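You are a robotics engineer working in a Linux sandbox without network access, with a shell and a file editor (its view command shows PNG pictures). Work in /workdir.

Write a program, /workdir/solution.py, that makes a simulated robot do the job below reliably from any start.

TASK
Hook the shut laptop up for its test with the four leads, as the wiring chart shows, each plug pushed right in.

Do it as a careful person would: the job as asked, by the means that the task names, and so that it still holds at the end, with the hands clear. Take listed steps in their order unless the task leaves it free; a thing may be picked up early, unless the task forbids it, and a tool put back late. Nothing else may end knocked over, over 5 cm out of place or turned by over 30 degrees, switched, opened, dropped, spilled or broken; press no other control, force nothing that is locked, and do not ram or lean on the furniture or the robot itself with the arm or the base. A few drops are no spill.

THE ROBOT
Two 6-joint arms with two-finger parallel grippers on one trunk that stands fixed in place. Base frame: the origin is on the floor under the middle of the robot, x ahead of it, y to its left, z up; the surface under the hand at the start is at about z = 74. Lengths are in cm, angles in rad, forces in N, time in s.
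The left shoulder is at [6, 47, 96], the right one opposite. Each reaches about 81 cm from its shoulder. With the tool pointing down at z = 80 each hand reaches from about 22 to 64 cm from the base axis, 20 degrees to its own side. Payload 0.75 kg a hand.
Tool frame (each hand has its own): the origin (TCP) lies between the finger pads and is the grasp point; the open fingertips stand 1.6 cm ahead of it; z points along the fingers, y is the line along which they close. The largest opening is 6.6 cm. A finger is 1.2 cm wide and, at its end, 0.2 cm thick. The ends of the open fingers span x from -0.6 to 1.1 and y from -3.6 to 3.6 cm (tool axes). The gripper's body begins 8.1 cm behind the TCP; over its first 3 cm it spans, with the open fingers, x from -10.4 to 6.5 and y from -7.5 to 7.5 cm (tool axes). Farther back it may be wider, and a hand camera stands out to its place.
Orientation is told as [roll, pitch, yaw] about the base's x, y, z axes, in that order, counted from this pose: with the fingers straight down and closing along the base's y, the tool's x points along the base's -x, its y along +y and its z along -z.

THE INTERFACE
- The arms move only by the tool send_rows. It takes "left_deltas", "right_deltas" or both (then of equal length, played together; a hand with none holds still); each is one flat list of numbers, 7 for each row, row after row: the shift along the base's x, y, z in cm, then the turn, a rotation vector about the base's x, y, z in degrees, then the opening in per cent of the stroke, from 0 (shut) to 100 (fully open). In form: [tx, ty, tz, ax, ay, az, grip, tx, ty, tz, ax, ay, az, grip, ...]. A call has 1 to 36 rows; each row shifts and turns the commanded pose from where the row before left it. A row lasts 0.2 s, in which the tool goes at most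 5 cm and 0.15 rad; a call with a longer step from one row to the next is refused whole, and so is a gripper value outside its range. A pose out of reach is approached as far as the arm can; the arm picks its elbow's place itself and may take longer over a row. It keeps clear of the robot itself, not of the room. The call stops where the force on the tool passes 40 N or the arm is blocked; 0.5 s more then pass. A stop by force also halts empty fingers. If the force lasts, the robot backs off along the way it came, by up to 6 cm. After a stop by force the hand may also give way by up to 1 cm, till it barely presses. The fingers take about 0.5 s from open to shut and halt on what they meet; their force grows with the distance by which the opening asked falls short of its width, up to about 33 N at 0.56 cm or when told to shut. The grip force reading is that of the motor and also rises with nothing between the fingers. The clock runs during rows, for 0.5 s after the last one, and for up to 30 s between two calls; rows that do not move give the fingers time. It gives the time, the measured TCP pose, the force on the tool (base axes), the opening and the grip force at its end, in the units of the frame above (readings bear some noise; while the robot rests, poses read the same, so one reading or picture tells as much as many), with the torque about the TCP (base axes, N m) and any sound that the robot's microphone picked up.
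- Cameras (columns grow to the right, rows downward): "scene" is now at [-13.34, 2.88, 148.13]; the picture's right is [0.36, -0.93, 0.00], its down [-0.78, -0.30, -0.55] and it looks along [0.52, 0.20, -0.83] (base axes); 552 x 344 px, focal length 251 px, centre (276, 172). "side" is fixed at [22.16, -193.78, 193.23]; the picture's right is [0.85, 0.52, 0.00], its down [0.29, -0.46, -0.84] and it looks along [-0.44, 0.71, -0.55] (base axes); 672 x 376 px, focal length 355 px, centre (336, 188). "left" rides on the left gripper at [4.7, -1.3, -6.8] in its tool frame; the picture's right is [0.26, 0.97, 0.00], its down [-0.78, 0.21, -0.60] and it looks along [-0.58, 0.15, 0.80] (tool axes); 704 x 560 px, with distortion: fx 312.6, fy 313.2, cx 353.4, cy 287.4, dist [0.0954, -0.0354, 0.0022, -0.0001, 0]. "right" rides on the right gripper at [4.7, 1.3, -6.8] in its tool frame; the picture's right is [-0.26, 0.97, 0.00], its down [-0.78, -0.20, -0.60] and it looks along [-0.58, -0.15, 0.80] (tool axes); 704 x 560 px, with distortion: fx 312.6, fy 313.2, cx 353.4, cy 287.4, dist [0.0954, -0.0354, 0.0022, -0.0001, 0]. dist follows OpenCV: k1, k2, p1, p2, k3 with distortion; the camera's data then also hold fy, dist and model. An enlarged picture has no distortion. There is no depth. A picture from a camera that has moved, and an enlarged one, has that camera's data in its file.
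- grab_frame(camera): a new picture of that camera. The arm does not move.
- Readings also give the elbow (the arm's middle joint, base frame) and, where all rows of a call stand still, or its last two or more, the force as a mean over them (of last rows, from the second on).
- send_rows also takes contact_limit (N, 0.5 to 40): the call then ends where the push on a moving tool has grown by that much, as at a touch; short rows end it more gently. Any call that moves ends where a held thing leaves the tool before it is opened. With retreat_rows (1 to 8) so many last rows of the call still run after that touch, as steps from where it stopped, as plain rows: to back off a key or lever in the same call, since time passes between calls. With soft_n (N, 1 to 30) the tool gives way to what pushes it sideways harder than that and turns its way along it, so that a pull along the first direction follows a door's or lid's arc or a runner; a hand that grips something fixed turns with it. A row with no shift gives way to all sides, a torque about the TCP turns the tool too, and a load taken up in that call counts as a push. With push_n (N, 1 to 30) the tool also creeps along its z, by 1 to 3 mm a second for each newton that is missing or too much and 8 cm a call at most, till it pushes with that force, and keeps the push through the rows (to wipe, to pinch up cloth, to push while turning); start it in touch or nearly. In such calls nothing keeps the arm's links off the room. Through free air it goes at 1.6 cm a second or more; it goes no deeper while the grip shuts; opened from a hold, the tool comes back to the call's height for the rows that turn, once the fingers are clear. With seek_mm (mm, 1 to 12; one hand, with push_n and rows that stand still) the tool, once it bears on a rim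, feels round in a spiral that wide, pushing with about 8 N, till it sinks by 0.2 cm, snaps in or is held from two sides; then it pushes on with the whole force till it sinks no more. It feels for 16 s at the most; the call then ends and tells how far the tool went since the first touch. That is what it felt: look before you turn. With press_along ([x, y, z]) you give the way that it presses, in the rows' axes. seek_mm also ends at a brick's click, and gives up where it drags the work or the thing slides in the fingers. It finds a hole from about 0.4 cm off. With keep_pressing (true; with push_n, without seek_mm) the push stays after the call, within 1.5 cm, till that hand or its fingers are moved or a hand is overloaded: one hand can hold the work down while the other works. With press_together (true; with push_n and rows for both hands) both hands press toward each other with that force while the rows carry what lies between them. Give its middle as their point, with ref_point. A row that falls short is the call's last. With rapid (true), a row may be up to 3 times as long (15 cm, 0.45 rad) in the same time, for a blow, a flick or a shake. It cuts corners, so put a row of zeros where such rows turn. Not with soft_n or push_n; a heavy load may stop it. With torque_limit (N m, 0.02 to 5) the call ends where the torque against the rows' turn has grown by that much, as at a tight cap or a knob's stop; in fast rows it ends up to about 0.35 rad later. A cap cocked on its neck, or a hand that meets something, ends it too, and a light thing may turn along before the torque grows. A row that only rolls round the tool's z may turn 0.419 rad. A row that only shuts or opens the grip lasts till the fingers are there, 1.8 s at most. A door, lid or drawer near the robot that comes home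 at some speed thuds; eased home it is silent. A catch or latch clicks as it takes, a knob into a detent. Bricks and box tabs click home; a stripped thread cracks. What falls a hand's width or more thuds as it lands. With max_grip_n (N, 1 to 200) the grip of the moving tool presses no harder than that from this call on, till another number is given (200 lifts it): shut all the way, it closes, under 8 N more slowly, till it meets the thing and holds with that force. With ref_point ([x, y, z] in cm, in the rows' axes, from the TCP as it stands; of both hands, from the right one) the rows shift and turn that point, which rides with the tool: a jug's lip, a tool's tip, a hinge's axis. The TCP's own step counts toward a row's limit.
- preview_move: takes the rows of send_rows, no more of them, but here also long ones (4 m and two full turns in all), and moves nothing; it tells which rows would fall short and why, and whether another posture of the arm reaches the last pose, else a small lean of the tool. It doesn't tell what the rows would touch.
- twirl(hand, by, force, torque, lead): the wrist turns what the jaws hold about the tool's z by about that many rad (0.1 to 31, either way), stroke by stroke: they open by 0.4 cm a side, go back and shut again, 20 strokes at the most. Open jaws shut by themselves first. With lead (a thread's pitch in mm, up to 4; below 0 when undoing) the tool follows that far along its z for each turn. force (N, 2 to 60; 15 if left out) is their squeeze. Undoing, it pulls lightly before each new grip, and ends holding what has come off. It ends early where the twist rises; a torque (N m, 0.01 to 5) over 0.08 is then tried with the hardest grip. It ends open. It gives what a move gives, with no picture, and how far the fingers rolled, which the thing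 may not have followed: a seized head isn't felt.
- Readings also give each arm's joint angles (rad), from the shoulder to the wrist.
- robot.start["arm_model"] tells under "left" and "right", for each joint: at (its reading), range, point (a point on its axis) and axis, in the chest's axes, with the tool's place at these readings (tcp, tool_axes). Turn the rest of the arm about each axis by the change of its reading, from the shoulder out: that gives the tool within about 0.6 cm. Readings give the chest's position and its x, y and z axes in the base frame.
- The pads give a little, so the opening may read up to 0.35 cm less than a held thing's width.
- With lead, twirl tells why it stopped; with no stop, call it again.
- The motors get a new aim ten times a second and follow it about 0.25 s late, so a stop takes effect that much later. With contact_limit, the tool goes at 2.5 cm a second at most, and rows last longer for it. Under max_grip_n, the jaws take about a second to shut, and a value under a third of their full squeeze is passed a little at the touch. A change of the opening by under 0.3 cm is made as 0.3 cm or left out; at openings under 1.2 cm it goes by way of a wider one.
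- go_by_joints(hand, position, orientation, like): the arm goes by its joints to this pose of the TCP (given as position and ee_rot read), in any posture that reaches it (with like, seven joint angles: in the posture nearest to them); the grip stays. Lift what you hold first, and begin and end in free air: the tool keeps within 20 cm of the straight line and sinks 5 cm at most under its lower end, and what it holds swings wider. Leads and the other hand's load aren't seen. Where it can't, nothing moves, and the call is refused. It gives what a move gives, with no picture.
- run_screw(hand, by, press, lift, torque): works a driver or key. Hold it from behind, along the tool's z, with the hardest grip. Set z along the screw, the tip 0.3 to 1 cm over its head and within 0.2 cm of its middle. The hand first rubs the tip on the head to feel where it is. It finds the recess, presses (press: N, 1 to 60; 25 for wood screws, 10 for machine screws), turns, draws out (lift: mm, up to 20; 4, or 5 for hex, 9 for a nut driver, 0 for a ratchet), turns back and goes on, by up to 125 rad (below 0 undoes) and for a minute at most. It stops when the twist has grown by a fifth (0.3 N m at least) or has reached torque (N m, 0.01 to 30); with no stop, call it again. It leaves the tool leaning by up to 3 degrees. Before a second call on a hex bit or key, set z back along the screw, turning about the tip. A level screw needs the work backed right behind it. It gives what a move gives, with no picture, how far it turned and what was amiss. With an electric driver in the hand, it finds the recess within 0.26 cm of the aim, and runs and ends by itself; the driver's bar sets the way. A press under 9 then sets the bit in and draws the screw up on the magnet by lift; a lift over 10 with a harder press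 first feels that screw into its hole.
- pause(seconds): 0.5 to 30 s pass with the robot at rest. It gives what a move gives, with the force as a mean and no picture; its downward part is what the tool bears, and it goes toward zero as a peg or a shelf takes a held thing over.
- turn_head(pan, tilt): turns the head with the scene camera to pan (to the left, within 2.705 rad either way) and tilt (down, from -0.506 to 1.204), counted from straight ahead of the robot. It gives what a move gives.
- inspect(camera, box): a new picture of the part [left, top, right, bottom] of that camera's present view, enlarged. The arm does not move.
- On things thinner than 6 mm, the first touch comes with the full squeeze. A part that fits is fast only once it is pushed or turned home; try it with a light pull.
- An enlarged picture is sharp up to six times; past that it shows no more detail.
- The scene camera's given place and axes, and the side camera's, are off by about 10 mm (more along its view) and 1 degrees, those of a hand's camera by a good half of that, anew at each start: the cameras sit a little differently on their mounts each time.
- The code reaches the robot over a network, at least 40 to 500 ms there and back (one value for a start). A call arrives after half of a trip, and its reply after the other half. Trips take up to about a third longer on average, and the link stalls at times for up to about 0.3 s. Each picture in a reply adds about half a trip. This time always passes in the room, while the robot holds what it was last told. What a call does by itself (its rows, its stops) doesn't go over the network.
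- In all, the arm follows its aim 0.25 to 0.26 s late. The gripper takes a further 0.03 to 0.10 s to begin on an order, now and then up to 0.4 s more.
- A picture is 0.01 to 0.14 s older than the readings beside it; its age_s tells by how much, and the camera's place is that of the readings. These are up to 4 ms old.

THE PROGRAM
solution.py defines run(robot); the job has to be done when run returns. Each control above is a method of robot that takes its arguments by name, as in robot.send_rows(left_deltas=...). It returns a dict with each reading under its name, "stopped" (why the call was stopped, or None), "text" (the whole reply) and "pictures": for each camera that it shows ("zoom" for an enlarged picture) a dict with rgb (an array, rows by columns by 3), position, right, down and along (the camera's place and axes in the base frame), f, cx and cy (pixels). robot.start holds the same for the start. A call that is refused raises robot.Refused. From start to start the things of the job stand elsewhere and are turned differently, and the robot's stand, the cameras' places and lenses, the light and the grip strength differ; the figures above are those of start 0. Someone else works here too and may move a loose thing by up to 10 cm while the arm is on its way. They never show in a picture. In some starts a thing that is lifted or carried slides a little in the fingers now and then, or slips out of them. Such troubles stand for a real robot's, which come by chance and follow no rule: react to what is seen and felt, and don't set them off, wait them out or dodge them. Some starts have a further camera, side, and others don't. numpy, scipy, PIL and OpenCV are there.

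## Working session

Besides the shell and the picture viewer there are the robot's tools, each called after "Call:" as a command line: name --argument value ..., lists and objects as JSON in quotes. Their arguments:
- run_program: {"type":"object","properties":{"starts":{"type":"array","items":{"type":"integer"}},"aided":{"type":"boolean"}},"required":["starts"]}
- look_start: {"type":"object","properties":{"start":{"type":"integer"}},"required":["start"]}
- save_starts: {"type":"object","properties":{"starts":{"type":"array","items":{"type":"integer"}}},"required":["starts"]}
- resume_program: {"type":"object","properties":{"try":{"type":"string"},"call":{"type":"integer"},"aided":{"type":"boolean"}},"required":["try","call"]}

Start 0 reads:
time_s: 0.0
left_position: [42.47, 29.64, 104.76]
left_ee_rot: [0.011, 0.017, -0.002]
left_ft_force: [0.3, 0.9, 0.1]
left_torque: [0.02, 0.03, -0.03]
left_grip_width: 6.6
left_gripper_force: 0.1
left_joint angles: [0.445, 0.166, 0.0, 1.401, -0.002, 1.597, 0.442]
left_elbow: [15.8, 42.27, 124.6]
right_position: [35.09, -1.4, 98.67]
right_ee_rot: [-0.019, 0.014, 0.007]
right_ft_force: [-1.1, -0.5, -0.2]
right_torque: [0.03, -0.03, 0.04]
right_grip_width: 6.6
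right_gripper_force: 0.0
right_joint angles: [1.002, 0.761, 0.0, 0.642, 0.002, 1.765, 0.995]
right_elbow: [19.51, -25.91, 113.6]
chest position: [0.02, -0.0, 96.02]
chest axes: [[1.0, 0.0, 0.0], [0.0, 1.0, 0.0], [0.0, 0.0, 1.0]]
head pan, tilt: [0.372, 0.984]
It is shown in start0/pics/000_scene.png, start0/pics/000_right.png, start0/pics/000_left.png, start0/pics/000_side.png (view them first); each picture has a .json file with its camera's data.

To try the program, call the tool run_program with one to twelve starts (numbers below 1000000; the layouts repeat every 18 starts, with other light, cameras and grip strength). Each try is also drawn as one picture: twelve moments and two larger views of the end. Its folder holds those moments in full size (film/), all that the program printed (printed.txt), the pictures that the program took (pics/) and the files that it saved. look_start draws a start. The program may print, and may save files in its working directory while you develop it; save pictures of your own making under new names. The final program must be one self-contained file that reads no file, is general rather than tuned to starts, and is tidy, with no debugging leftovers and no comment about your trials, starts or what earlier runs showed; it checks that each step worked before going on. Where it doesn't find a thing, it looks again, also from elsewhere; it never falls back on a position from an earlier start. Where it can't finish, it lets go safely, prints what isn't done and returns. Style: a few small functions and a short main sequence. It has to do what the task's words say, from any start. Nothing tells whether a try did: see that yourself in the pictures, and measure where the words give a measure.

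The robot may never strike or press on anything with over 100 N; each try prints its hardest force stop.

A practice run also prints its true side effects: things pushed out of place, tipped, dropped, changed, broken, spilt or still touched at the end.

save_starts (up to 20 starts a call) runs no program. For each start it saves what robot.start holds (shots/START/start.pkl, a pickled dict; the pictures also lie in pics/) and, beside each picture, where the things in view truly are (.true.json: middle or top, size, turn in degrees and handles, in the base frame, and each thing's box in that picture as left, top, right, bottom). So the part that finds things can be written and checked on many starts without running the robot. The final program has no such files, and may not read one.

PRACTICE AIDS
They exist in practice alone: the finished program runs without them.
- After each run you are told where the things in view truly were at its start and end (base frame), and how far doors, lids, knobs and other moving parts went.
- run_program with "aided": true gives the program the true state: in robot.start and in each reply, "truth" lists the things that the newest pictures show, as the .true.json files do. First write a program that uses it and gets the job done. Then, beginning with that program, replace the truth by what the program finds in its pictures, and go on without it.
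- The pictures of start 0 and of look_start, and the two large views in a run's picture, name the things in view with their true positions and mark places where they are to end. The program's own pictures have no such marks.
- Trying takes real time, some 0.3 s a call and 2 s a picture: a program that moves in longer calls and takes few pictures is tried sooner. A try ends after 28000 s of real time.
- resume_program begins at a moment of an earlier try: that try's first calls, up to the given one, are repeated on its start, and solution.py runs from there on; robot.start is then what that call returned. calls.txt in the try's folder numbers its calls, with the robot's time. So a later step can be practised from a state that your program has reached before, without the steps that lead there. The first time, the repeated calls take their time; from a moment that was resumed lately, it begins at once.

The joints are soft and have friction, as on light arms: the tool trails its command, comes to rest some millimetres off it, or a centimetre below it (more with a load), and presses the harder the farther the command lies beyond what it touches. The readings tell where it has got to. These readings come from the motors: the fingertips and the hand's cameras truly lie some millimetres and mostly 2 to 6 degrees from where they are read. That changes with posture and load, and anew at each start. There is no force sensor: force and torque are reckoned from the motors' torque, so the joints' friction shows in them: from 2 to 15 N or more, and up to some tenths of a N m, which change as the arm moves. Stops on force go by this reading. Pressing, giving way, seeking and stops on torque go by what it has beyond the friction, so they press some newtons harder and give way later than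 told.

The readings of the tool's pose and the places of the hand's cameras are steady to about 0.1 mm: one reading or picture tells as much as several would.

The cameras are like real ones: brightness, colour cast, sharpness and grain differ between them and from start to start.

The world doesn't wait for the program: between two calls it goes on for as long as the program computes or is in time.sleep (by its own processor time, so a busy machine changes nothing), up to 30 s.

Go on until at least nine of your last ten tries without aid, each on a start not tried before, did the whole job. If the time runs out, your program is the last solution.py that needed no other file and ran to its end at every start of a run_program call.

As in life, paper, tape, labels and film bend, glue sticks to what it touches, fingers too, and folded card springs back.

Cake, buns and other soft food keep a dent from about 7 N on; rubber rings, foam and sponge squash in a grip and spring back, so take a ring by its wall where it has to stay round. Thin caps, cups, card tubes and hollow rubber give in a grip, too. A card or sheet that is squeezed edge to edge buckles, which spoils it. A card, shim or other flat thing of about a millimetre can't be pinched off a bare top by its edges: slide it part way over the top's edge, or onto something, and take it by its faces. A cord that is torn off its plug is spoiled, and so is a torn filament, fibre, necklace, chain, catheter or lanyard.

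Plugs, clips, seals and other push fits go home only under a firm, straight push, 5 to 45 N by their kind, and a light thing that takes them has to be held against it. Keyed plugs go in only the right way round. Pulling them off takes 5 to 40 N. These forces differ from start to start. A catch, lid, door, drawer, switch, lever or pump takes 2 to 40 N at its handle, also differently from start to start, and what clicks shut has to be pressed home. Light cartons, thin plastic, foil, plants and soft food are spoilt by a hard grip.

```bash
cd /workdir; ls -laR . | head -60; for f in start0/pics/*.json; do echo $f; cat $f; echo; done; nproc; free -g; python3 -V
```

```text
.:
total 16
drwxr-xr-x  4 agent agent 4096 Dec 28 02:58 .
drwxr-xr-x 22 root  root  4096 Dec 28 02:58 ..
drwxr-xr-x  2 agent agent 4096 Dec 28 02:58 pics
drwxr-xr-x  3 agent agent 4096 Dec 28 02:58 start0

./pics:
total 8
drwxr-xr-x 2 agent agent 4096 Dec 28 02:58 .
drwxr-xr-x 4 agent agent 4096 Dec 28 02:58 ..

./start0:
total 12
drwxr-xr-x 3 agent agent 4096 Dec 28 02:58 .
drwxr-xr-x 4 agent agent 4096 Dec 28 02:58 ..
drwxr-xr-x 2 agent agent 4096 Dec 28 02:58 pics

./start0/pics:
total 1780
drwxr-xr-x 2 agent agent   4096 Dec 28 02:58 .
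drwxr-xr-x 3 agent agent   4096 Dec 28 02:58 ..
-rw-r--r-- 1 agent agent    273 Jan  1  1970 000_left.json
-rw-r--r-- 1 agent agent 604504 Jan  1  1970 000_left.png
-rw-r--r-- 1 agent agent    277 Jan  1  1970 000_right.json
-rw-r--r-- 1 agent agent 473927 Jan  1  1970 000_right.png
-rw-r--r-- 1 agent agent    193 Jan  1  1970 000_scene.json
-rw-r--r-- 1 agent agent 320758 Jan  1  1970 000_scene.png
-rw-r--r-- 1 agent agent    197 Jan  1  1970 000_side.json
-rw-r--r-- 1 agent agent 389537 Jan  1  1970 000_side.png
start0/pics/000_left.json
{"position": [37.77, 28.26, 111.7], "right": [-0.2553, 0.9667, 0.0142], "down": [0.7864, 0.1991, 0.5848], "along": [0.5625, 0.1605, -0.811], "f": 312.6, "cx": 353.4, "cy": 287.4, "fy": 313.2, "dist": [0.0954, -0.0354, 0.0022, -0.0001, 0], "model": "radial", "age_s": 0.028}
start0/pics/000_right.json
{"position": [30.34, -0.03, 105.41], "right": [0.2471, 0.9687, -0.0236], "down": [0.7862, -0.1862, 0.5892], "along": [0.5664, -0.1642, -0.8076], "f": 312.6, "cx": 353.4, "cy": 287.4, "fy": 313.2, "dist": [0.0954, -0.0354, 0.0022, -0.0001, 0], "model": "radial", "age_s": 0.019}
start0/pics/000_scene.json
{"position": [-13.34, 2.88, 148.13], "right": [0.364, -0.9314, 0.0], "down": [-0.7754, -0.3031, -0.554], "along": [0.516, 0.2017, -0.8325], "f": 250.7, "cx": 276.0, "cy": 172.0, "age_s": 0.045}
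start0/pics/000_side.json
{"position": [22.16, -193.78, 193.23], "right": [0.8512, 0.5249, 0.0], "down": [0.2866, -0.4647, -0.8378], "along": [-0.4398, 0.7131, -0.5459], "f": 354.7, "cx": 336.0, "cy": 188.0, "age_s": 0.044}
2
               total        used        free      shared  buff/cache   available
Mem:               3           0           3           0           0           3
Swap:              0           0           0
Python 3.13.15
```

View /workdir/start0/pics/000_scene.png

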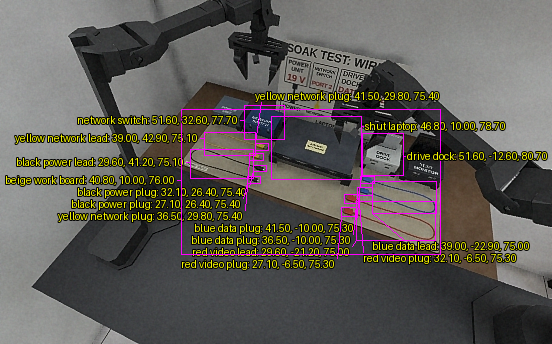

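View /workdir/start0/pics/000_right.png

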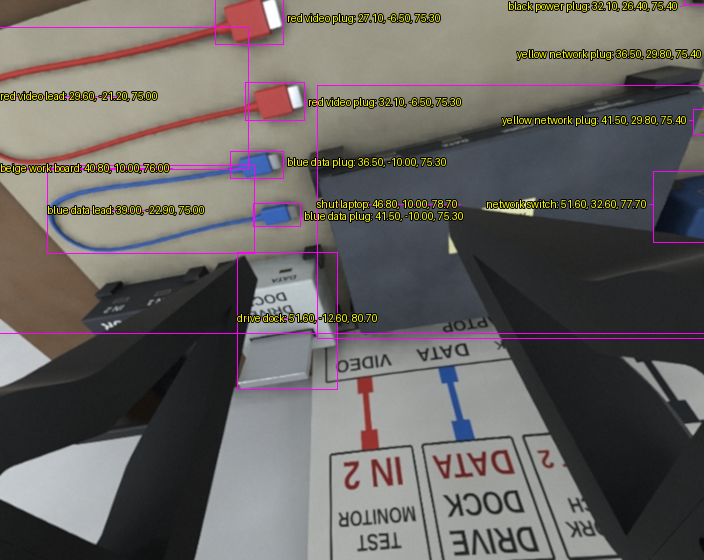

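View /workdir/start0/pics/000_left.png

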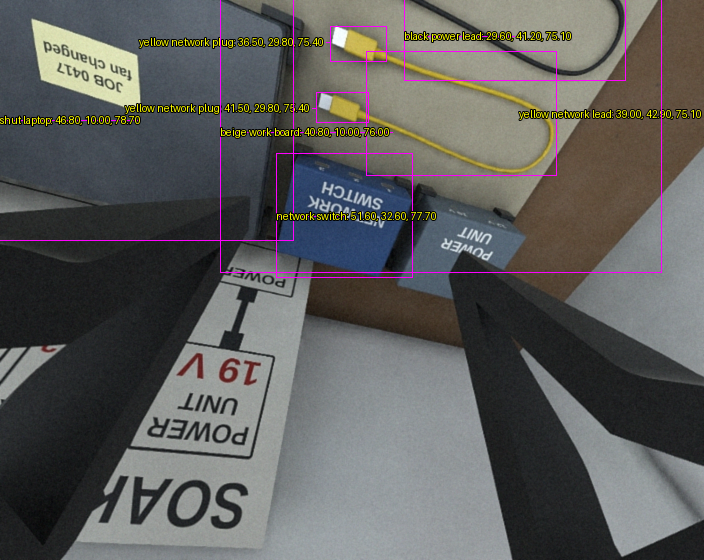

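View /workdir/start0/pics/000_side.png

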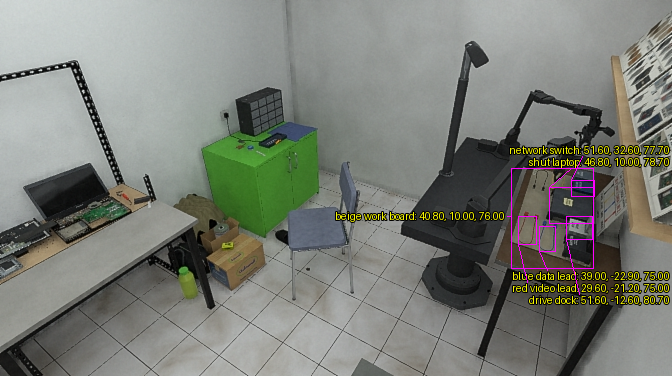

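Call:
save_starts --starts '[0,1,2,3,4,5,6,7,8,9,10,11,12,13,14,15,16,17]'

```text
shots/0: start.pkl, pics/000_scene.true.json, pics/000_right.true.json, pics/000_left.true.json, pics/000_side.true.json
shots/1: start.pkl, pics/000_scene.true.json, pics/000_right.true.json, pics/000_left.true.json, pics/000_side.true.json
shots/2: start.pkl, pics/000_scene.true.json, pics/000_right.true.json, pics/000_left.true.json, pics/000_side.true.json
shots/3: start.pkl, pics/000_scene.true.json, pics/000_right.true.json, pics/000_left.true.json, pics/000_side.true.json
shots/4: start.pkl, pics/000_scene.true.json, pics/000_right.true.json, pics/000_left.true.json, pics/000_side.true.json
shots/5: start.pkl, pics/000_scene.true.json, pics/000_right.true.json, pics/000_left.true.json, pics/000_side.true.json
shots/6: start.pkl, pics/000_scene.true.json, pics/000_right.true.json, pics/000_left.true.json, pics/000_side.true.json
shots/7: start.pkl, pics/000_scene.true.json, pics/000_right.true.json, pics/000_left.true.json, pics/000_side.true.json
shots/8: start.pkl, pics/000_scene.true.json, pics/000_right.true.json, pics/000_left.true.json, pics/000_side.true.json
shots/9: start.pkl, pics/000_scene.true.json, pics/000_right.true.json, pics/000_left.true.json, pics/000_side.true.json
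shots/10: start.pkl, pics/000_scene.true.json, pics/000_right.true.json, pics/000_left.true.json, pics/000_side.true.json
shots/11: start.pkl, pics/000_scene.true.json, pics/000_right.true.json, pics/000_left.true.json, pics/000_side.true.json
shots/12: start.pkl, pics/000_scene.true.json, pics/000_right.true.json, pics/000_left.true.json, pics/000_side.true.json
shots/13: start.pkl, pics/000_scene.true.json, pics/000_right.true.json, pics/000_left.true.json, pics/000_side.true.json
shots/14: start.pkl, pics/000_scene.true.json, pics/000_right.true.json, pics/000_left.true.json, pics/000_side.true.json
shots/15: start.pkl, pics/000_scene.true.json, pics/000_right.true.json, pics/000_left.true.json, pics/000_side.true.json
shots/16: start.pkl, pics/000_scene.true.json, pics/000_right.true.json, pics/000_left.true.json, pics/000_side.true.json
shots/17: start.pkl, pics/000_scene.true.json, pics/000_right.true.json, pics/000_left.true.json, pics/000_side.true.json
```

```bash
cd /workdir; ls shots/0 shots/0/pics; cat shots/0/pics/000_scene.true.json; echo; python3 -c "
import pickle
s=pickle.load(open('shots/0/start.pkl','rb'))
for k,v in s.items():
    if k=='pictures':
        for c,p in v.items(): print(c,{a:(b.shape if a=='rgb' else b) for a,b in p.items()})
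    else: print(k,v)
"; pip list 2>/dev/null
```

```text
shots/0:
pics
start.pkl

shots/0/pics:
000_left.json
000_left.png
000_left.true.json
000_right.json
000_right.png
000_right.true.json
000_scene.json
000_scene.png
000_scene.true.json
000_side.json
000_side.png
000_side.true.json
{"time_s": 0.0, "things": [{"name": "black power lead", "centre": [29.6, 41.2, 75.1], "corners": [[27.5, 51.5, 75.0], [27.1, 28.6, 75.4], [32.1, 28.6, 75.4], [31.7, 51.5, 75.0]], "top_z": 75.4, "box": [190, 149, 253, 178]}, {"name": "black power plug", "centre": [32.1, 26.4, 75.4], "size": [1.3, 1.2, 4.8], "yaw": -180.0, "tilt": 90, "foot_top_z": [74.8, 76.0], "box": [253, 165, 266, 171]}, {"name": "black power plug", "centre": [27.1, 26.4, 75.4], "size": [1.3, 1.2, 4.8], "yaw": 180.0, "tilt": 90, "foot_top_z": [74.8, 76.0], "box": [247, 176, 260, 183]}, {"name": "yellow network lead", "centre": [39.0, 42.9, 75.1], "corners": [[36.9, 51.5, 75.0], [36.5, 32.1, 75.4], [41.5, 32.1, 75.4], [41.1, 51.5, 75.0]], "top_z": 75.4, "box": [204, 132, 255, 155]}, {"name": "yellow network plug", "centre": [41.5, 29.8, 75.4], "size": [1.5, 1.3, 5.1], "yaw": 180.0, "tilt": 90, "foot_top_z": [74.8, 76.1], "box": [255, 143, 268, 150]}, {"name": "yellow network plug", "centre": [36.5, 29.8, 75.4], "size": [1.5, 1.3, 5.1], "yaw": -180.0, "tilt": 90, "foot_top_z": [74.8, 76.1], "box": [249, 153, 263, 160]}, {"name": "blue data lead", "centre": [39.0, -22.9, 75.0], "corners": [[36.5, -12.1, 75.3], [36.9, -31.5, 75.0], [41.1, -31.5, 75.0], [41.5, -12.1, 75.3]], "top_z": 75.3, "box": [372, 181, 436, 213]}, {"name": "blue data plug", "centre": [41.5, -10.0, 75.3], "size": [1.7, 1.0, 4.7], "yaw": 0.0, "tilt": 90, "foot_top_z": [74.8, 75.8], "box": [360, 176, 374, 183]}, {"name": "blue data plug", "centre": [36.5, -10.0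, 75.3], "size": [1.7, 1.0, 4.7], "yaw": 0.0, "tilt": 90, "foot_top_z": [74.8, 75.8], "box": [357, 187, 372, 195]}, {"name": "red video lead", "centre": [29.6, -21.2, 75.0], "corners": [[27.1, -8.6, 75.3], [27.5, -31.5, 75.0], [31.7, -31.5, 75.0], [32.1, -8.6, 75.3]], "top_z": 75.3, "box": [356, 201, 435, 240]}, {"name": "red video plug", "centre": [32.1, -6.5, 75.3], "size": [2.0, 1.1, 4.7], "yaw": 0.0, "tilt": 90, "foot_top_z": [74.8, 75.9], "box": [344, 194, 359, 203]}, {"name": "red video plug", "centre": [27.1, -6.5, 75.3], "size": [2.0, 1.1, 4.7], "yaw": 0.0, "tilt": 90, "foot_top_z": [74.8, 75.9], "box": [341, 207, 356, 216]}, {"name": "shut laptop", "centre": [46.8, 10.0, 78.7], "size": [28.0, 19.0, 3.0], "yaw": -90.0, "tilt": 0, "foot_top_z": [77.2, 80.2], "box": [271, 116, 361, 179]}, {"name": "beige work board", "centre": [40.8, 10.0, 76.0], "size": [88.0, 34.0, 4.1], "yaw": -90.0, "tilt": 0, "foot_top_z": [74.0, 78.1], "box": [181, 109, 440, 254]}, {"name": "network switch", "centre": [51.6, 32.6, 77.7], "size": [12.4, 10.0, 5.8], "yaw": -90.0, "tilt": 0, "foot_top_z": [74.8, 80.6], "box": [244, 105, 284, 139]}, {"name": "drive dock", "centre": [51.6, -12.6, 80.7], "size": [11.2, 10.0, 11.8], "yaw": -90.0, "tilt": 0, "foot_top_z": [74.8, 86.6], "box": [362, 133, 403, 175]}]}
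stopped None
text time_s: 0.0
left_position: [42.47, 29.64, 104.76]
left_ee_rot: [0.011, 0.017, -0.002]
left_ft_force: [0.3, 0.9, 0.1]
left_torque: [0.02, 0.03, -0.03]
left_grip_width: 6.6
left_gripper_force: 0.1
left_joint angles: [0.445, 0.166, 0.0, 1.401, -0.002, 1.597, 0.442]
left_elbow: [15.8, 42.27, 124.6]
right_position: [35.09, -1.4, 98.67]
right_ee_rot: [-0.019, 0.014, 0.007]
right_ft_force: [-1.1, -0.5, -0.2]
right_torque: [0.03, -0.03, 0.04]
right_grip_width: 6.6
right_gripper_force: 0.0
right_joint angles: [1.002, 0.761, 0.0, 0.642, 0.002, 1.765, 0.995]
right_elbow: [19.51, -25.91, 113.6]
chest position: [0.02, -0.0, 96.02]
chest axes: [[1.0, 0.0, 0.0], [0.0, 1.0, 0.0], [0.0, 0.0, 1.0]]
head pan, tilt: [0.372, 0.984]
time_s 0.0
left_position [42.47, 29.64, 104.76]
left_ee_rot [0.011, 0.017, -0.002]
left_ft_force [0.3, 0.9, 0.1]
left_torque [0.02, 0.03, -0.03]
left_grip_width 6.6
left_gripper_force 0.1
left_joint angles [0.445, 0.166, 0.0, 1.401, -0.002, 1.597, 0.442]
left_elbow [15.8, 42.27, 124.6]
right_position [35.09, -1.4, 98.67]
right_ee_rot [-0.019, 0.014, 0.007]
right_ft_force [-1.1, -0.5, -0.2]
right_torque [0.03, -0.03, 0.04]
right_grip_width 6.6
right_gripper_force 0.0
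right_joint angles [1.002, 0.761, 0.0, 0.642, 0.002, 1.765, 0.995]
right_elbow [19.51, -25.91, 113.6]
chest position [0.02, -0.0, 96.02]
chest axes [[1.0, 0.0, 0.0], [0.0, 1.0, 0.0], [0.0, 0.0, 1.0]]
head pan, tilt [0.372, 0.984]
scene {'position': array([-13.34,   2.88, 148.13]), 'right': array([ 0.364 , -0.9314,  0.    ]), 'down': array([-0.7754, -0.3031, -0.554 ]), 'along': array([ 0.516 ,  0.2017, -0.8325]), 'f': 250.7, 'cx': 276.0, 'cy': 172.0, 'age_s': 0.045, 'rgb': (344, 552, 3)}
right {'position': array([ 3.0340e+01, -3.0000e-02,  1.0541e+02]), 'right': array([ 0.2471,  0.9687, -0.0236]), 'down': array([ 0.7862, -0.1862,  0.5892]), 'along': array([ 0.5664, -0.1642, -0.8076]), 'f': 312.6, 'cx': 353.4, 'cy': 287.4, 'fy': 313.2, 'dist': array([ 0.0954, -0.0354,  0.0022, -0.0001,  0.    ]), 'model': 'radial', 'age_s': 0.019, 'rgb': (560, 704, 3)}
left {'position': array([ 37.77,  28.26, 111.7 ]), 'right': array([-0.2553,  0.9667,  0.0142]), 'down': array([0.7864, 0.1991, 0.5848]), 'along': array([ 0.5625,  0.1605, -0.811 ]), 'f': 312.6, 'cx': 353.4, 'cy': 287.4, 'fy': 313.2, 'dist': array([ 0.0954, -0.0354,  0.0022, -0.0001,  0.    ]), 'model': 'radial', 'age_s': 0.028, 'rgb': (560, 704, 3)}
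side {'position': array([  22.16, -193.78,  193.23]), 'right': array([0.8512, 0.5249, 0.    ]), 'down': array([ 0.2866, -0.4647, -0.8378]), 'along': array([-0.4398,  0.7131, -0.5459]), 'f': 354.7, 'cx': 336.0, 'cy': 188.0, 'age_s': 0.044, 'rgb': (376, 672, 3)}
arm_model {'left': {'at': [0.44488, 0.16563, 0.0, 1.4008, -0.0014, 1.59628, 0.44227], 'range': [[-3.05433, 3.05433], [-1.81514, 1.22173], [0.0, 0.0], [0.03491, 3.10669], [-3.05433, 3.05433], [-1.8326, 2.19911], [-3.05433, 3.05433]], 'point': [[6.0, 47.0, -4.8], [6.0, 47.0, 0.0], [6.0, 47.0, 0.0], [15.76, 42.35, 28.61], [33.82, 33.74, 28.7], [42.84, 29.44, 28.74], [42.65, 29.54, 18.27]], 'axis': [[0.0, 0.0, -1.0], [0.4303, 0.9027, 0.0], [0.0, 0.0, 0.0], [0.4303, 0.9027, 0.0], [-0.9027, 0.4303, -0.0044], [0.4303, 0.9027, 0.0013], [0.0185, -0.0103, 0.9998]], 'slides': [False, False, False, False, False, False, False], 'tcp': [42.48, 29.64, 8.77], 'tool_axes': [[-0.9998, 0.0016, 0.0177], [0.0018, 0.9999, 0.0103], [-0.0177, 0.0103, -0.9998]]}, 'right': {'at': [1.00269, 0.76079, 0.0, 0.64193, 0.00175, 1.76383, 0.99431], 'range': [[-3.05433, 3.05433], [-1.81514, 1.22173], [0.0, 0.0], [0.03491, 3.10669], [-3.05433, 3.05433], [-1.8326, 2.19911], [-3.05433, 3.05433]], 'point': [[6.0, -47.0, -4.81], [6.0, -47.0, 0.0], [6.0, -47.0, 0.0], [19.45, -25.93, 17.62], [30.06, -9.31, 20.97], [35.37, -1.0, 22.64], [35.21, -1.21, 12.17]], 'axis': [[0.0, 0.0, 1.0], [-0.8429, 0.5381, 0.0], [0.0, 0.0, 0.0], [-0.8429, 0.5381, 0.0], [0.5305, 0.831, 0.1673], [-0.8431, 0.5378, 0.0018], [-0.0149, -0.0201, -0.9997]], 'slides': [False, False, False, False, False, False, False], 'tcp': [35.07, -1.4, 2.67], 'tool_axes': [[-0.9999, -0.0077, 0.0143], [-0.008, 0.9998, -0.0199], [-0.0141, -0.0201, -0.9997]]}}
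```

```bash
cd /workdir; cat > mont.py <<'E'
import sys,cv2,numpy as np
def mont(ims,cols,out):
    h=max(i.shape[0] for i in ims); w=max(i.shape[1] for i in ims)
    rows=(len(ims)+cols-1)//cols
    M=np.zeros((rows*h,cols*w,3),np.uint8)
    for k,i in enumerate(ims):
        if i.ndim==2: i=cv2.cvtColor(i,cv2.COLOR_GRAY2BGR)
        M[k//cols*h:k//cols*h+i.shape[0],k%cols*w:k%cols*w+i.shape[1]]=i
    cv2.imwrite(out,M)
if __name__=='__main__':
    out=sys.argv[1]; cols=int(sys.argv[2]); sc=float(sys.argv[3])
    ims=[]
    for f in sys.argv[4:]:
        i=cv2.imread(f); i=cv2.resize(i,None,fx=sc,fy=sc,interpolation=cv2.INTER_AREA if sc<1 else cv2.INTER_CUBIC)
        cv2.putText(i,f[-28:],(3,12),0,0.4,(0,255,255),1); ims.append(i)
    mont(ims,cols,out)
E
mkdir -p v; python3 mont.py v/a.png 3 1 $(for i in 0 1 2 3 4 5 6 7 8; do echo shots/$i/pics/000_scene.png; done); python3 mont.py v/b.png 3 1 $(for i in 9 10 11 12 13 14 15 16 17; do echo shots/$i/pics/000_scene.png; done)
```

```text
(no output)
```

View /workdir/v/a.png

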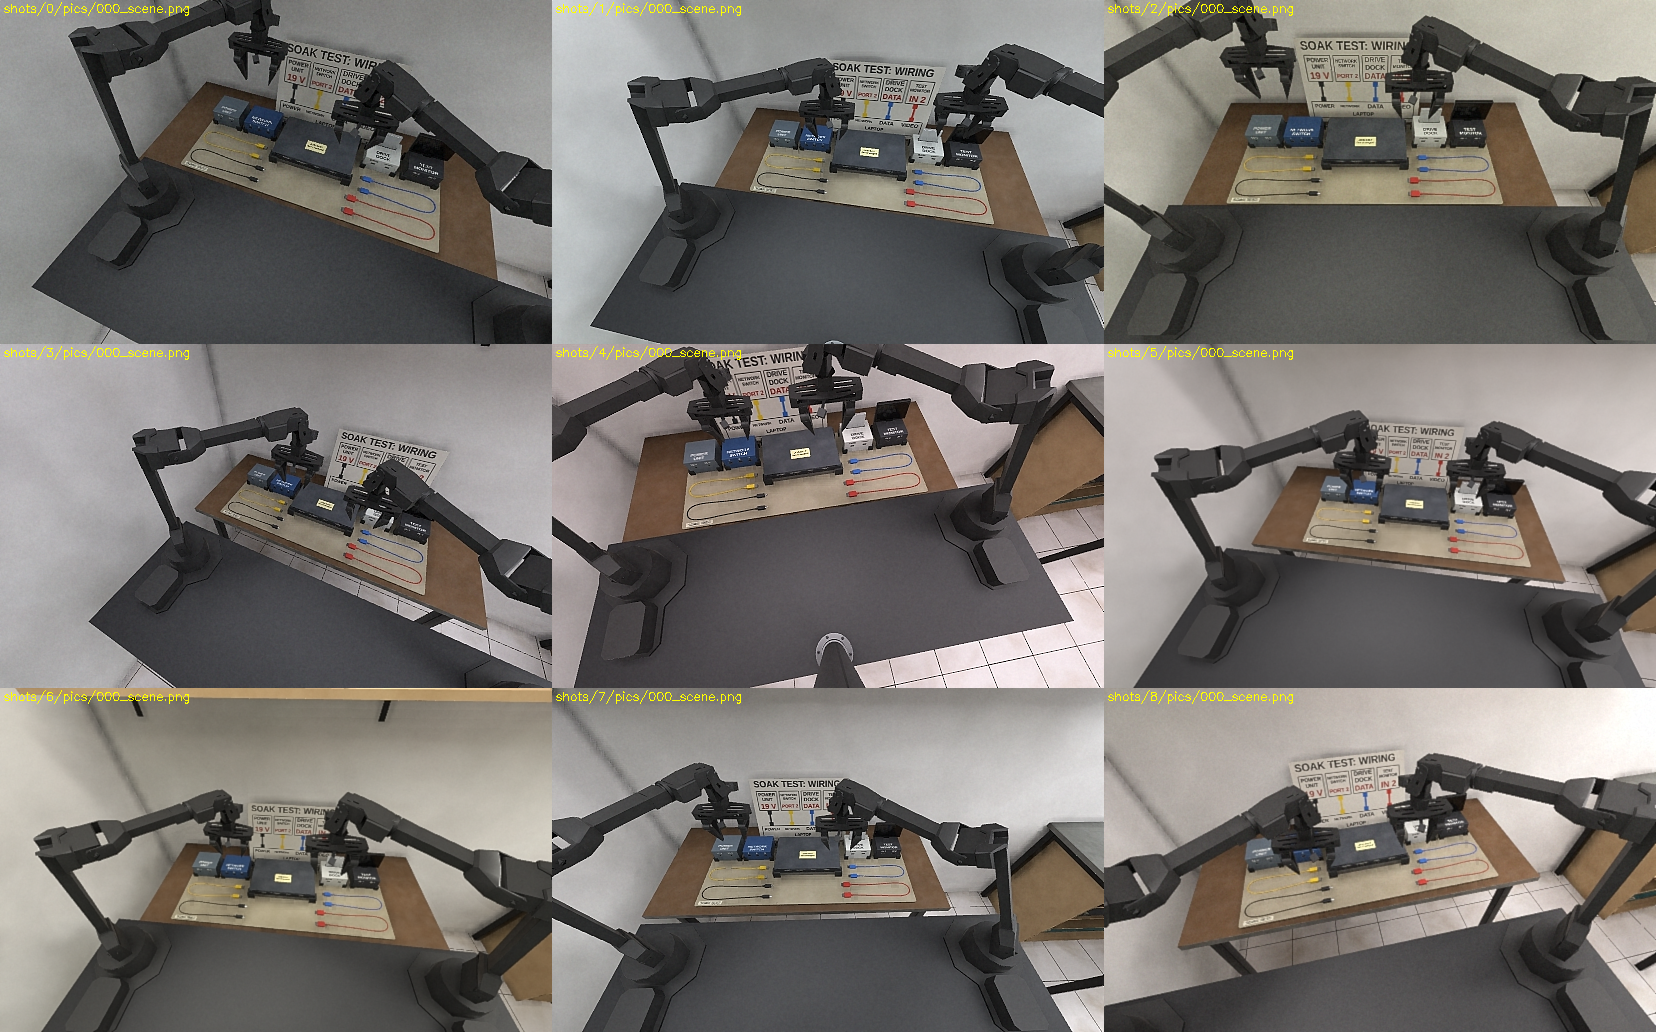

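View /workdir/v/b.png

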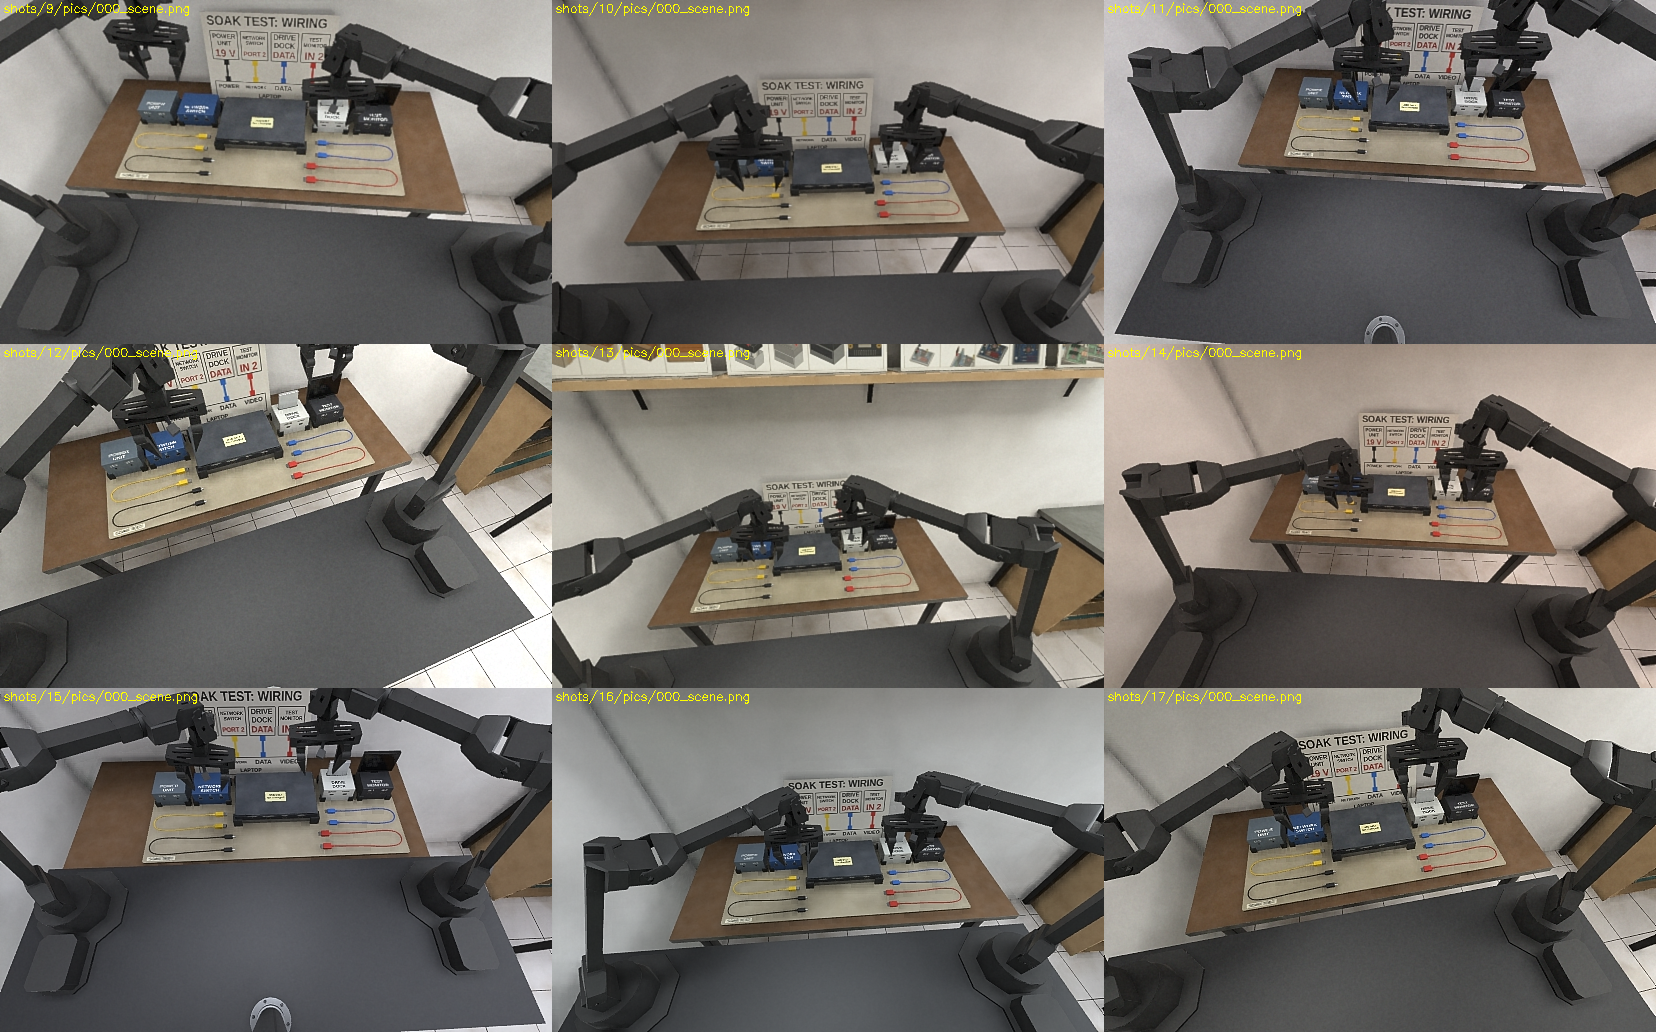

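```bash
cd /workdir; python3 -c "
import json,glob,pickle
for s in range(18):
    T={}
    for f in glob.glob(f'shots/{s}/pics/*.true.json'):
        for t in json.load(open(f))['things']:
            T[(t['name'],tuple(t['centre']))]=t
    st=pickle.load(open(f'shots/{s}/start.pkl','rb'))
    print('==',s,st['left_position'],st['right_position'],st['chest position'],st['head pan, tilt'],list(st['pictures']), st['arm_model']['left']['point'][1])
    print('  ','; '.join(f\"{k[0].replace(' plug','P').replace(' ','')} {t['centre']} {t.get('yaw','')}\" for k,t in sorted(T.items()) if 'lead' not in k[0]))
" | cut -c1-900; python3 -c "
import numpy,scipy,cv2,PIL;print(numpy.__version__,scipy.__version__,cv2.__version__,PIL.__version__)"
```

```text
== 0 [42.47, 29.64, 104.76] [35.09, -1.4, 98.67] [0.02, -0.0, 96.02] [0.372, 0.984] ['scene', 'right', 'left', 'side'] [6.0, 47.0, 0.0]
   beigeworkboard [40.8, 10.0, 76.0] -90.0; blackpowerP [27.1, 26.4, 75.4] 180.0; blackpowerP [32.1, 26.4, 75.4] -180.0; bluedataP [36.5, -10.0, 75.3] 0.0; bluedataP [41.5, -10.0, 75.3] 0.0; drivedock [51.6, -12.6, 80.7] -90.0; networkswitch [51.6, 32.6, 77.7] -90.0; redvideoP [27.1, -6.5, 75.3] 0.0; redvideoP [32.1, -6.5, 75.3] 0.0; shutlaptop [46.8, 10.0, 78.7] -90.0; yellownetworkP [36.5, 29.8, 75.4] -180.0; yellownetworkP [41.5, 29.8, 75.4] 180.0
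== 1 [33.65, 10.48, 98.81] [34.35, -23.87, 104.14] [-0.02, -0.02, 96.01] [0.18, 0.972] ['scene', 'right', 'left', 'side'] [6.0, 47.0, 0.0]
   beigeworkboard [39.8, -3.8, 76.0] -90.0; blackpowerP [25.9, 12.6, 75.4] -180.0; blackpowerP [30.9, 12.6, 75.4] -180.0; bluedataP [35.6, -23.8, 75.3] 0.0; bluedataP [40.6, -23.7, 75.3] 0.0; drivedock [50.7, -26.3, 80.7] -90.0; networkswitch [50.4, 18.9, 77.7] -90.0; redvideoP [26.2, -20.3, 75.3] 0.0; redvideoP [31.2, -20.3, 75.3] 0.0; shutlaptop [45.8, -3.7, 78.7] -90.0; yellownetworkP [35.3, 15.9, 75.4] -180.0; yellownetworkP [40.3, 16.0, 75.4] -180.0
== 2 [37.26, 27.22, 106.34] [34.41, -7.51, 101.78] [0.01, -0.01, 96.0] [-0.002, 0.986] ['scene', 'right', 'left', 'side'] [6.0, 47.0, 0.0]
   beigeworkboard [39.4, 6.4, 76.0] -90.0; blackpowerP [25.7, 22.8, 75.4] -180.0; blackpowerP [30.7, 22.8, 75.4] -180.0; bluedataP [35.2, -13.6, 75.3] 0.0; bluedataP [40.2, -13.6, 75.3] 0.0; drivedock [50.3, -16.2, 80.7] -90.0; networkswitch [50.2, 29.0, 77.7] -90.0; redvideoP [25.8, -10.1, 75.3] 0.0; redvideoP [30.8, -10.1, 75.3] 0.0; shutlaptop [45.4, 6.4, 78.7] -90.0; yellownetworkP [35.1, 26.1, 75.4] -180.0; yellownetworkP [40.1, 26.1, 75.4] -180.0
== 3 [35.72, 21.75, 105.22] [34.98, -3.29, 98.69] [-0.01, 0.0, 95.99] [0.456, 0.883] ['scene', 'right', 'left', 'side'] [6.0, 47.0, 0.0]
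   beigeworkboard [49.5, 12.8, 76.0] -90.0; blackpowerP [36.0, 29.3, 75.4] 180.0; blackpowerP [41.0, 29.3, 75.4] 180.0; bluedataP [45.1, -7.1, 75.3] 0.0; bluedataP [50.1, -7.2, 75.3] 0.0; drivedock [60.2, -9.9, 80.7] -90.0; redvideoP [35.7, -3.6, 75.3] 0.0; redvideoP [40.7, -3.6, 75.3] 0.0; shutlaptop [55.5, 12.7, 78.7] -90.0; testmonitor [60.1, -23.8, 82.1] -90.0; yellownetworkP [45.4, 32.6, 75.4] 180.0; yellownetworkP [50.4, 32.5, 75.4] 180.0
== 4 [37.63, 18.0, 98.91] [28.05, -6.92, 106.64] [-0.01, -0.0, 95.98] [-0.178, 1.131] ['scene', 'right', 'left', 'side'] [6.0, 47.0, 0.0]
   beigeworkboard [40.0, 0.8, 76.0] -90.0; blackpowerP [26.4, 17.3, 75.4] 180.0; blackpowerP [31.4, 17.2, 75.4] 180.0; bluedataP [35.6, -19.2, 75.3] 0.0; bluedataP [40.6, -19.2, 75.3] 0.0; networkswitch [50.9, 23.3, 77.7] -90.0; redvideoP [26.2, -15.6, 75.3] 0.0; redvideoP [31.2, -15.7, 75.3] 0.0; shutlaptop [46.0, 0.7, 78.7] -90.0; wiringchart [64.4, 9.0, 88.7] -90.0; yellownetworkP [35.8, 20.5, 75.4] 180.0; yellownetworkP [40.8, 20.5, 75.4] 180.0
== 5 [32.97, 12.85, 104.15] [37.37, -18.51, 101.17] [0.01, -0.01, 96.0] [0.14, 0.916] ['scene', 'right', 'left', 'side'] [6.0, 47.0, 0.0]
   beigeworkboard [45.4, -4.7, 76.0] -90.0; blackpowerP [31.6, 11.6, 75.4] -180.0; blackpowerP [36.6, 11.6, 75.4] -180.0; bluedataP [41.2, -24.7, 75.3] 0.0; bluedataP [46.2, -24.7, 75.3] 0.0; drivedock [56.3, -27.3, 80.7] -90.0; networkswitch [56.0, 17.9, 77.7] -90.0; redvideoP [31.8, -21.3, 75.3] 0.0; redvideoP [36.8, -21.2, 75.3] 0.0; shutlaptop [51.4, -4.7, 78.7] -90.0; yellownetworkP [40.9, 15.0, 75.4] -180.0; yellownetworkP [46.0, 15.0, 75.4] -180.0
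== 6 [36.35, 20.62, 102.49] [26.84, -10.71, 107.88] [0.0, -0.01, 96.01] [0.094, 0.789] ['scene', 'right', 'left', 'side'] [6.0, 47.0, 0.0]
   beigeworkboard [40.5, 3.1, 76.0] -90.0; blackpowerP [26.8, 19.5, 75.4] -180.0; blackpowerP [31.8, 19.5, 75.4] -180.0; bluedataP [36.3, -16.9, 75.3] 0.0; bluedataP [41.3, -16.8, 75.3] 0.0; networkswitch [51.3, 25.7, 77.7] -90.0; powerunit [51.3, 39.6, 78.1] -90.0; redvideoP [26.9, -13.4, 75.3] 0.0; redvideoP [31.9, -13.4, 75.3] 0.0; shutlaptop [46.5, 3.1, 78.7] -90.0; yellownetworkP [36.2, 22.8, 75.4] -180.0; yellownetworkP [41.2, 22.9, 75.4] -180.0
== 7 [36.58, 28.44, 104.31] [34.76, -5.17, 101.12] [0.01, 0.01, 95.99] [-0.026, 0.871] ['scene', 'right', 'left', 'side'] [6.0, 47.0, 0.0]
   beigeworkboard [45.1, 7.2, 76.0] -90.0; blackpowerP [31.4, 23.7, 75.4] 180.0; blackpowerP [36.4, 23.7, 75.4] 180.0; bluedataP [40.6, -12.7, 75.3] 0.0; bluedataP [45.6, -12.7, 75.3] 0.0; drivedock [55.7, -15.4, 80.7] -90.0; networkswitch [56.0, 29.8, 77.7] -90.0; redvideoP [31.3, -9.2, 75.3] 0.0; redvideoP [36.3, -9.2, 75.3] 0.0; shutlaptop [51.1, 7.2, 78.7] -90.0; yellownetworkP [40.9, 27.0, 75.4] 180.0; yellownetworkP [45.9, 27.0, 75.4] 180.0
== 8 [34.86, 5.61, 98.76] [35.87, -21.46, 101.93] [0.01, -0.01, 96.0] [-0.211, 0.826] ['scene', 'right', 'left', 'side'] [6.0, 47.0, 0.0]
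   beigeworkboard [54.5, -11.0, 76.0] -89.0; blackpowerP [40.6, 5.2, 75.4] -179.0; blackpowerP [45.6, 5.3, 75.4] -179.0; bluedataP [50.5, -31.0, 75.3] 1.0; bluedataP [55.5, -30.9, 75.3] 1.0; drivedock [65.6, -33.5, 80.7] -89.0; networkswitch [65.0, 11.7, 77.7] -89.0; redvideoP [41.0, -27.6, 75.3] 1.0; redvideoP [46.0, -27.6, 75.3] 1.0; shutlaptop [60.5, -10.9, 78.7] -89.0; yellownetworkP [49.9, 8.7, 75.4] -179.0; yellownetworkP [54.9, 8.8, 75.4] -179.0
== 9 [35.61, 30.01, 109.21] [34.26, -8.15, 98.86] [-0.0, 0.01, 96.0] [0.073, 1.016] ['scene', 'right', 'left', 'side'] [6.0, 47.0, 0.0]
   beigeworkboard [45.4, 11.0, 76.0] -90.0; blackpowerP [31.7, 27.4, 75.4] -180.0; blackpowerP [36.7, 27.5, 75.4] -180.0; bluedataP [41.1, -8.9, 75.3] 0.0; bluedataP [46.1, -8.9, 75.3] 0.0; drivedock [56.3, -11.5, 80.7] -90.0; redvideoP [31.7, -5.4, 75.3] 0.0; redvideoP [36.7, -5.4, 75.3] 0.0; shutlaptop [51.4, 11.0, 78.7] -90.0; testmonitor [56.3, -25.4, 82.1] -90.0; yellownetworkP [41.1, 30.8, 75.4] -180.0; yellownetworkP [46.1, 30.8, 75.4] -180.0
== 10 [26.68, 11.29, 107.75] [42.04, -23.14, 98.96] [0.0, 0.01, 95.99] [-0.04, 0.77] ['scene', 'right', 'left', 'side'] [6.0, 47.0, 0.0]
   beigeworkboard [55.4, -5.1, 76.0] -90.0; blackpowerP [41.6, 11.2, 75.4] -180.0; blackpowerP [46.6, 11.3, 75.4] -180.0; bluedataP [51.2, -25.1, 75.3] 0.0; bluedataP [56.2, -25.1, 75.3] 0.0; drivedock [66.3, -27.6, 80.7] -90.0; redvideoP [41.8, -21.7, 75.3] 0.0; redvideoP [46.8, -21.6, 75.3] 0.0; shutlaptop [61.4, -5.1, 78.7] -90.0; testmonitor [66.4, -41.5, 82.1] -90.0; yellownetworkP [51.0, 14.6, 75.4] -180.0; yellownetworkP [56.0, 14.6, 75.4] -180.0
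== 11 [28.4, 5.48, 105.5] [29.78, -19.11, 109.66] [-0.0, -0.0, 96.01] [0.068, 1.094] ['scene', 'right', 'left', 'side'] [6.0, 47.0, 0.0]
   beigeworkboard [45.8, -5.0, 76.0] -90.0; blackpowerP [32.1, 11.4, 75.4] 180.0; blackpowerP [37.1, 11.4, 75.4] -180.0; bluedataP [41.5, -25.0, 75.3] 0.0; bluedataP [46.5, -25.0, 75.3] 0.0; drivedock [56.6, -27.6, 80.7] -90.0; networkswitch [56.6, 17.6, 77.7] -90.0; redvideoP [32.1, -21.5, 75.3] 0.0; redvideoP [37.1, -21.5, 75.3] 0.0; shutlaptop [51.8, -5.0, 78.7] -90.0; yellownetworkP [41.5, 14.8, 75.4] -180.0; yellownetworkP [46.5, 14.8, 75.4] 180.0
== 12 [28.8, 2.46, 106.53] [44.46, -36.86, 103.78] [0.01, 0.01, 96.01] [-0.354, 1.044] ['scene', 'right', 'left', 'side'] [6.0, 47.0, 0.0]
   beigeworkboard [50.1, -12.5, 76.0] -91.0; blackpowerP [36.5, 4.1, 75.4] 179.0; blackpowerP [41.5, 4.1, 75.4] 179.0; bluedataP [45.6, -32.4, 75.3] -1.0; bluedataP [50.6, -32.4, 75.3] -1.0; drivedock [60.6, -35.2, 80.7] -91.0; redvideoP [36.2, -28.8, 75.3] -1.0; redvideoP [41.2, -28.8, 75.3] -1.0; shutlaptop [56.1, -12.5, 78.7] -91.0; testmonitor [60.5, -49.1, 82.1] -91.0; yellownetworkP [45.9, 7.3, 75.4] 179.0; yellownetworkP [50.9, 7.3, 75.4] 179.0
== 13 [32.81, 13.26, 102.77] [33.0, -12.44, 105.37] [-0.01, 0.01, 96.0] [-0.106, 0.663] ['scene', 'right', 'left', 'side'] [6.0, 47.0, 0.0]
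   beigeworkboard [50.5, 2.5, 76.0] -90.0; blackpowerP [36.7, 18.8, 75.4] -180.0; blackpowerP [41.7, 18.9, 75.4] -180.0; bluedataP [46.3, -17.5, 75.3] 0.0; bluedataP [51.3, -17.5, 75.3] 0.0; drivedock [61.4, -20.1, 80.7] -90.0; networkswitch [61.2, 25.1, 77.7] -90.0; redvideoP [36.9, -14.0, 75.3] 0.0; redvideoP [41.9, -14.0, 75.3] 0.0; shutlaptop [56.5, 2.5, 78.7] -90.0; yellownetworkP [46.1, 22.2, 75.4] -180.0; yellownetworkP [51.1, 22.2, 75.4] -180.0
== 14 [33.17, 12.15, 98.87] [30.55, -17.9, 109.22] [-0.01, 0.01, 96.0] [0.059, 0.894] ['scene', 'right', 'left', 'side'] [6.0, 47.0, 0.0]
   beigeworkboard [54.3, -3.3, 76.0] -90.0; blackpowerP [40.7, 13.2, 75.4] 180.0; blackpowerP [45.7, 13.2, 75.4] 180.0; bluedataP [49.9, -23.3, 75.3] 0.0; bluedataP [54.9, -23.3, 75.3] 0.0; networkswitch [65.3, 19.2, 77.7] -90.0; powerunit [65.3, 33.1, 78.1] -90.0; redvideoP [40.5, -19.7, 75.3] 0.0; redvideoP [45.5, -19.7, 75.3] 0.0; shutlaptop [60.3, -3.4, 78.7] -90.0; yellownetworkP [50.1, 16.5, 75.4] 180.0; yellownetworkP [55.1, 16.4, 75.4] 180.0
== 15 [32.48, 13.93, 98.93] [32.69, -13.38, 103.56] [0.01, 0.01, 96.01] [-0.056, 1.103] ['scene', 'right', 'left', 'side'] [6.0, 47.0, 0.0]
   beigeworkboard [40.4, -4.0, 76.0] -90.0; blackpowerP [26.6, 12.3, 75.4] -180.0; blackpowerP [31.6, 12.4, 75.4] -180.0; bluedataP [36.3, -24.0, 75.3] 0.0; bluedataP [41.3, -24.0, 75.3] 0.0; networkswitch [51.1, 18.7, 77.7] -90.0; powerunit [51.0, 32.6, 78.1] -90.0; redvideoP [26.8, -20.5, 75.3] 0.0; redvideoP [31.8, -20.5, 75.3] 0.0; shutlaptop [46.4, -4.0, 78.7] -90.0; yellownetworkP [36.0, 15.7, 75.4] -180.0; yellownetworkP [41.0, 15.7, 75.4] -180.0
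== 16 [34.79, 5.8, 98.73] [33.92, -24.4, 101.11] [-0.01, -0.01, 96.0] [-0.058, 0.836] ['scene', 'right', 'left', 'side'] [6.0, 47.0, 0.0]
   beigeworkboard [45.8, -10.0, 76.0] -90.0; blackpowerP [32.1, 6.4, 75.4] -180.0; blackpowerP [37.1, 6.4, 75.4] -180.0; bluedataP [41.5, -29.9, 75.3] 0.0; bluedataP [46.5, -29.9, 75.3] 0.0; drivedock [56.6, -32.6, 80.7] -90.0; networkswitch [56.6, 12.6, 77.7] -90.0; redvideoP [32.1, -26.4, 75.3] 0.0; redvideoP [37.1, -26.4, 75.3] 0.0; shutlaptop [51.8, -10.0, 78.7] -90.0; yellownetworkP [41.5, 9.8, 75.4] -180.0; yellownetworkP [46.5, 9.8, 75.4] -180.0
== 17 [34.44, 7.64, 101.91] [30.22, -18.45, 111.27] [0.0, 0.0, 95.99] [-0.202, 0.958] ['scene', 'right', 'left', 'side'] [6.0, 47.0, 0.0]
   beigeworkboard [45.8, -10.0, 76.0] -90.0; blackpowerP [32.1, 6.4, 75.4] -180.0; blackpowerP [37.1, 6.4, 75.4] -180.0; bluedataP [41.5, -29.9, 75.3] 0.0; bluedataP [46.5, -29.9, 75.3] 0.0; networkswitch [56.6, 12.6, 77.7] -90.0; powerunit [56.6, 26.5, 78.1] -90.0; redvideoP [32.1, -26.4, 75.3] 0.0; redvideoP [37.1, -26.4, 75.3] 0.0; shutlaptop [51.8, -10.0, 78.7] -90.0; yellownetworkP [41.5, 9.8, 75.4] -180.0; yellownetworkP [46.5, 9.8, 75.4] -180.0
2.3.5 1.16.1 4.12.0 12.3.0
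```

```bash
cd /workdir; cat > solution.py <<'E'
import numpy as np, pickle, time
from scipy.spatial.transform import Rotation as Rot
R0=np.diag([-1.,1,-1])
def ori(r,p,y): return Rot.from_euler('xyz',[r,p,y],degrees=True).as_matrix()@R0
def pose(s,h): return np.array(s[h+'_position'],float), Rot.from_euler('xyz',s[h+'_ee_rot']).as_matrix()@R0
def run(robot):
    s=robot.start
    print(s.keys()); print(s.get('truth'))
    cmd={h:pose(s,h) for h in('left','right')}
    def go(h,p,R,g=100):
        p0,Ra=cmd[h]; d=np.array(p)-p0; rv=Rot.from_matrix(R@Ra.T).as_rotvec()
        n=int(max(np.linalg.norm(d)/3,np.linalg.norm(rv)/.1))+1
        rows=(list(d/n)+list(np.degrees(rv)/n)+[g])*n+[0,0,0,0,0,0,g]*2
        t=time.time()
        r=robot.send_rows(**{h+'_deltas':[float(x) for x in rows]})
        cmd[h]=(np.array(p,float),R)
        print('GO',h,p,time.time()-t); print(r['text']); print(list(r['pictures']))
        return r
    lap=[t for t in s['truth'] if t['name']=='shut laptop'][0]['centre']
    x,y,_=lap
    go('left',[25,45,105],ori(0,0,0))
    go('right',[25,-45,105],ori(0,0,0))
    r=robot.turn_head(pan=0.12,tilt=0.85); print(r['text'])
    r=robot.grab_frame(camera='scene'); print(r['text'])
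    c=r['pictures']['scene']
    def zoom(P,w):
        d=np.array(P)-c['position']; u=c['cx']+c['f']*d@c['right']/(d@c['along']); v=c['cy']+c['f']*d@c['down']/(d@c['along'])
        t=time.time()
        r=robot.inspect(camera='scene',box=[int(u-w),int(v-w*.62),int(u+w),int(v+w*.62)]); print(r['text'],time.time()-t)
        print({a:(b.shape if a=='rgb' else b) for a,b in r['pictures']['zoom'].items()})
    zoom([x+18,y,90],70); zoom([x-9,y,78],50); zoom([x,y+30,78],50); zoom([x,y-30,78],50)
    for h,dy in (('left',36),('left',22),('left',6),('right',-6),('right',-22),('right',-36)):
        xx=x-17 if abs(dy)<10 else x-8
        if dy==-6: go('left',[25,45,105],ori(0,0,0))
        go(h,[xx,y+dy,90],ori(0,-35,0))
        go(h,[xx,y+dy,81],ori(0,-35,0))
        robot.grab_frame(camera=h)
        if dy==6: robot.grab_frame(camera='scene')
        go(h,[xx,y+dy,90],ori(0,-35,0))
E
```

```text
(no output)
```

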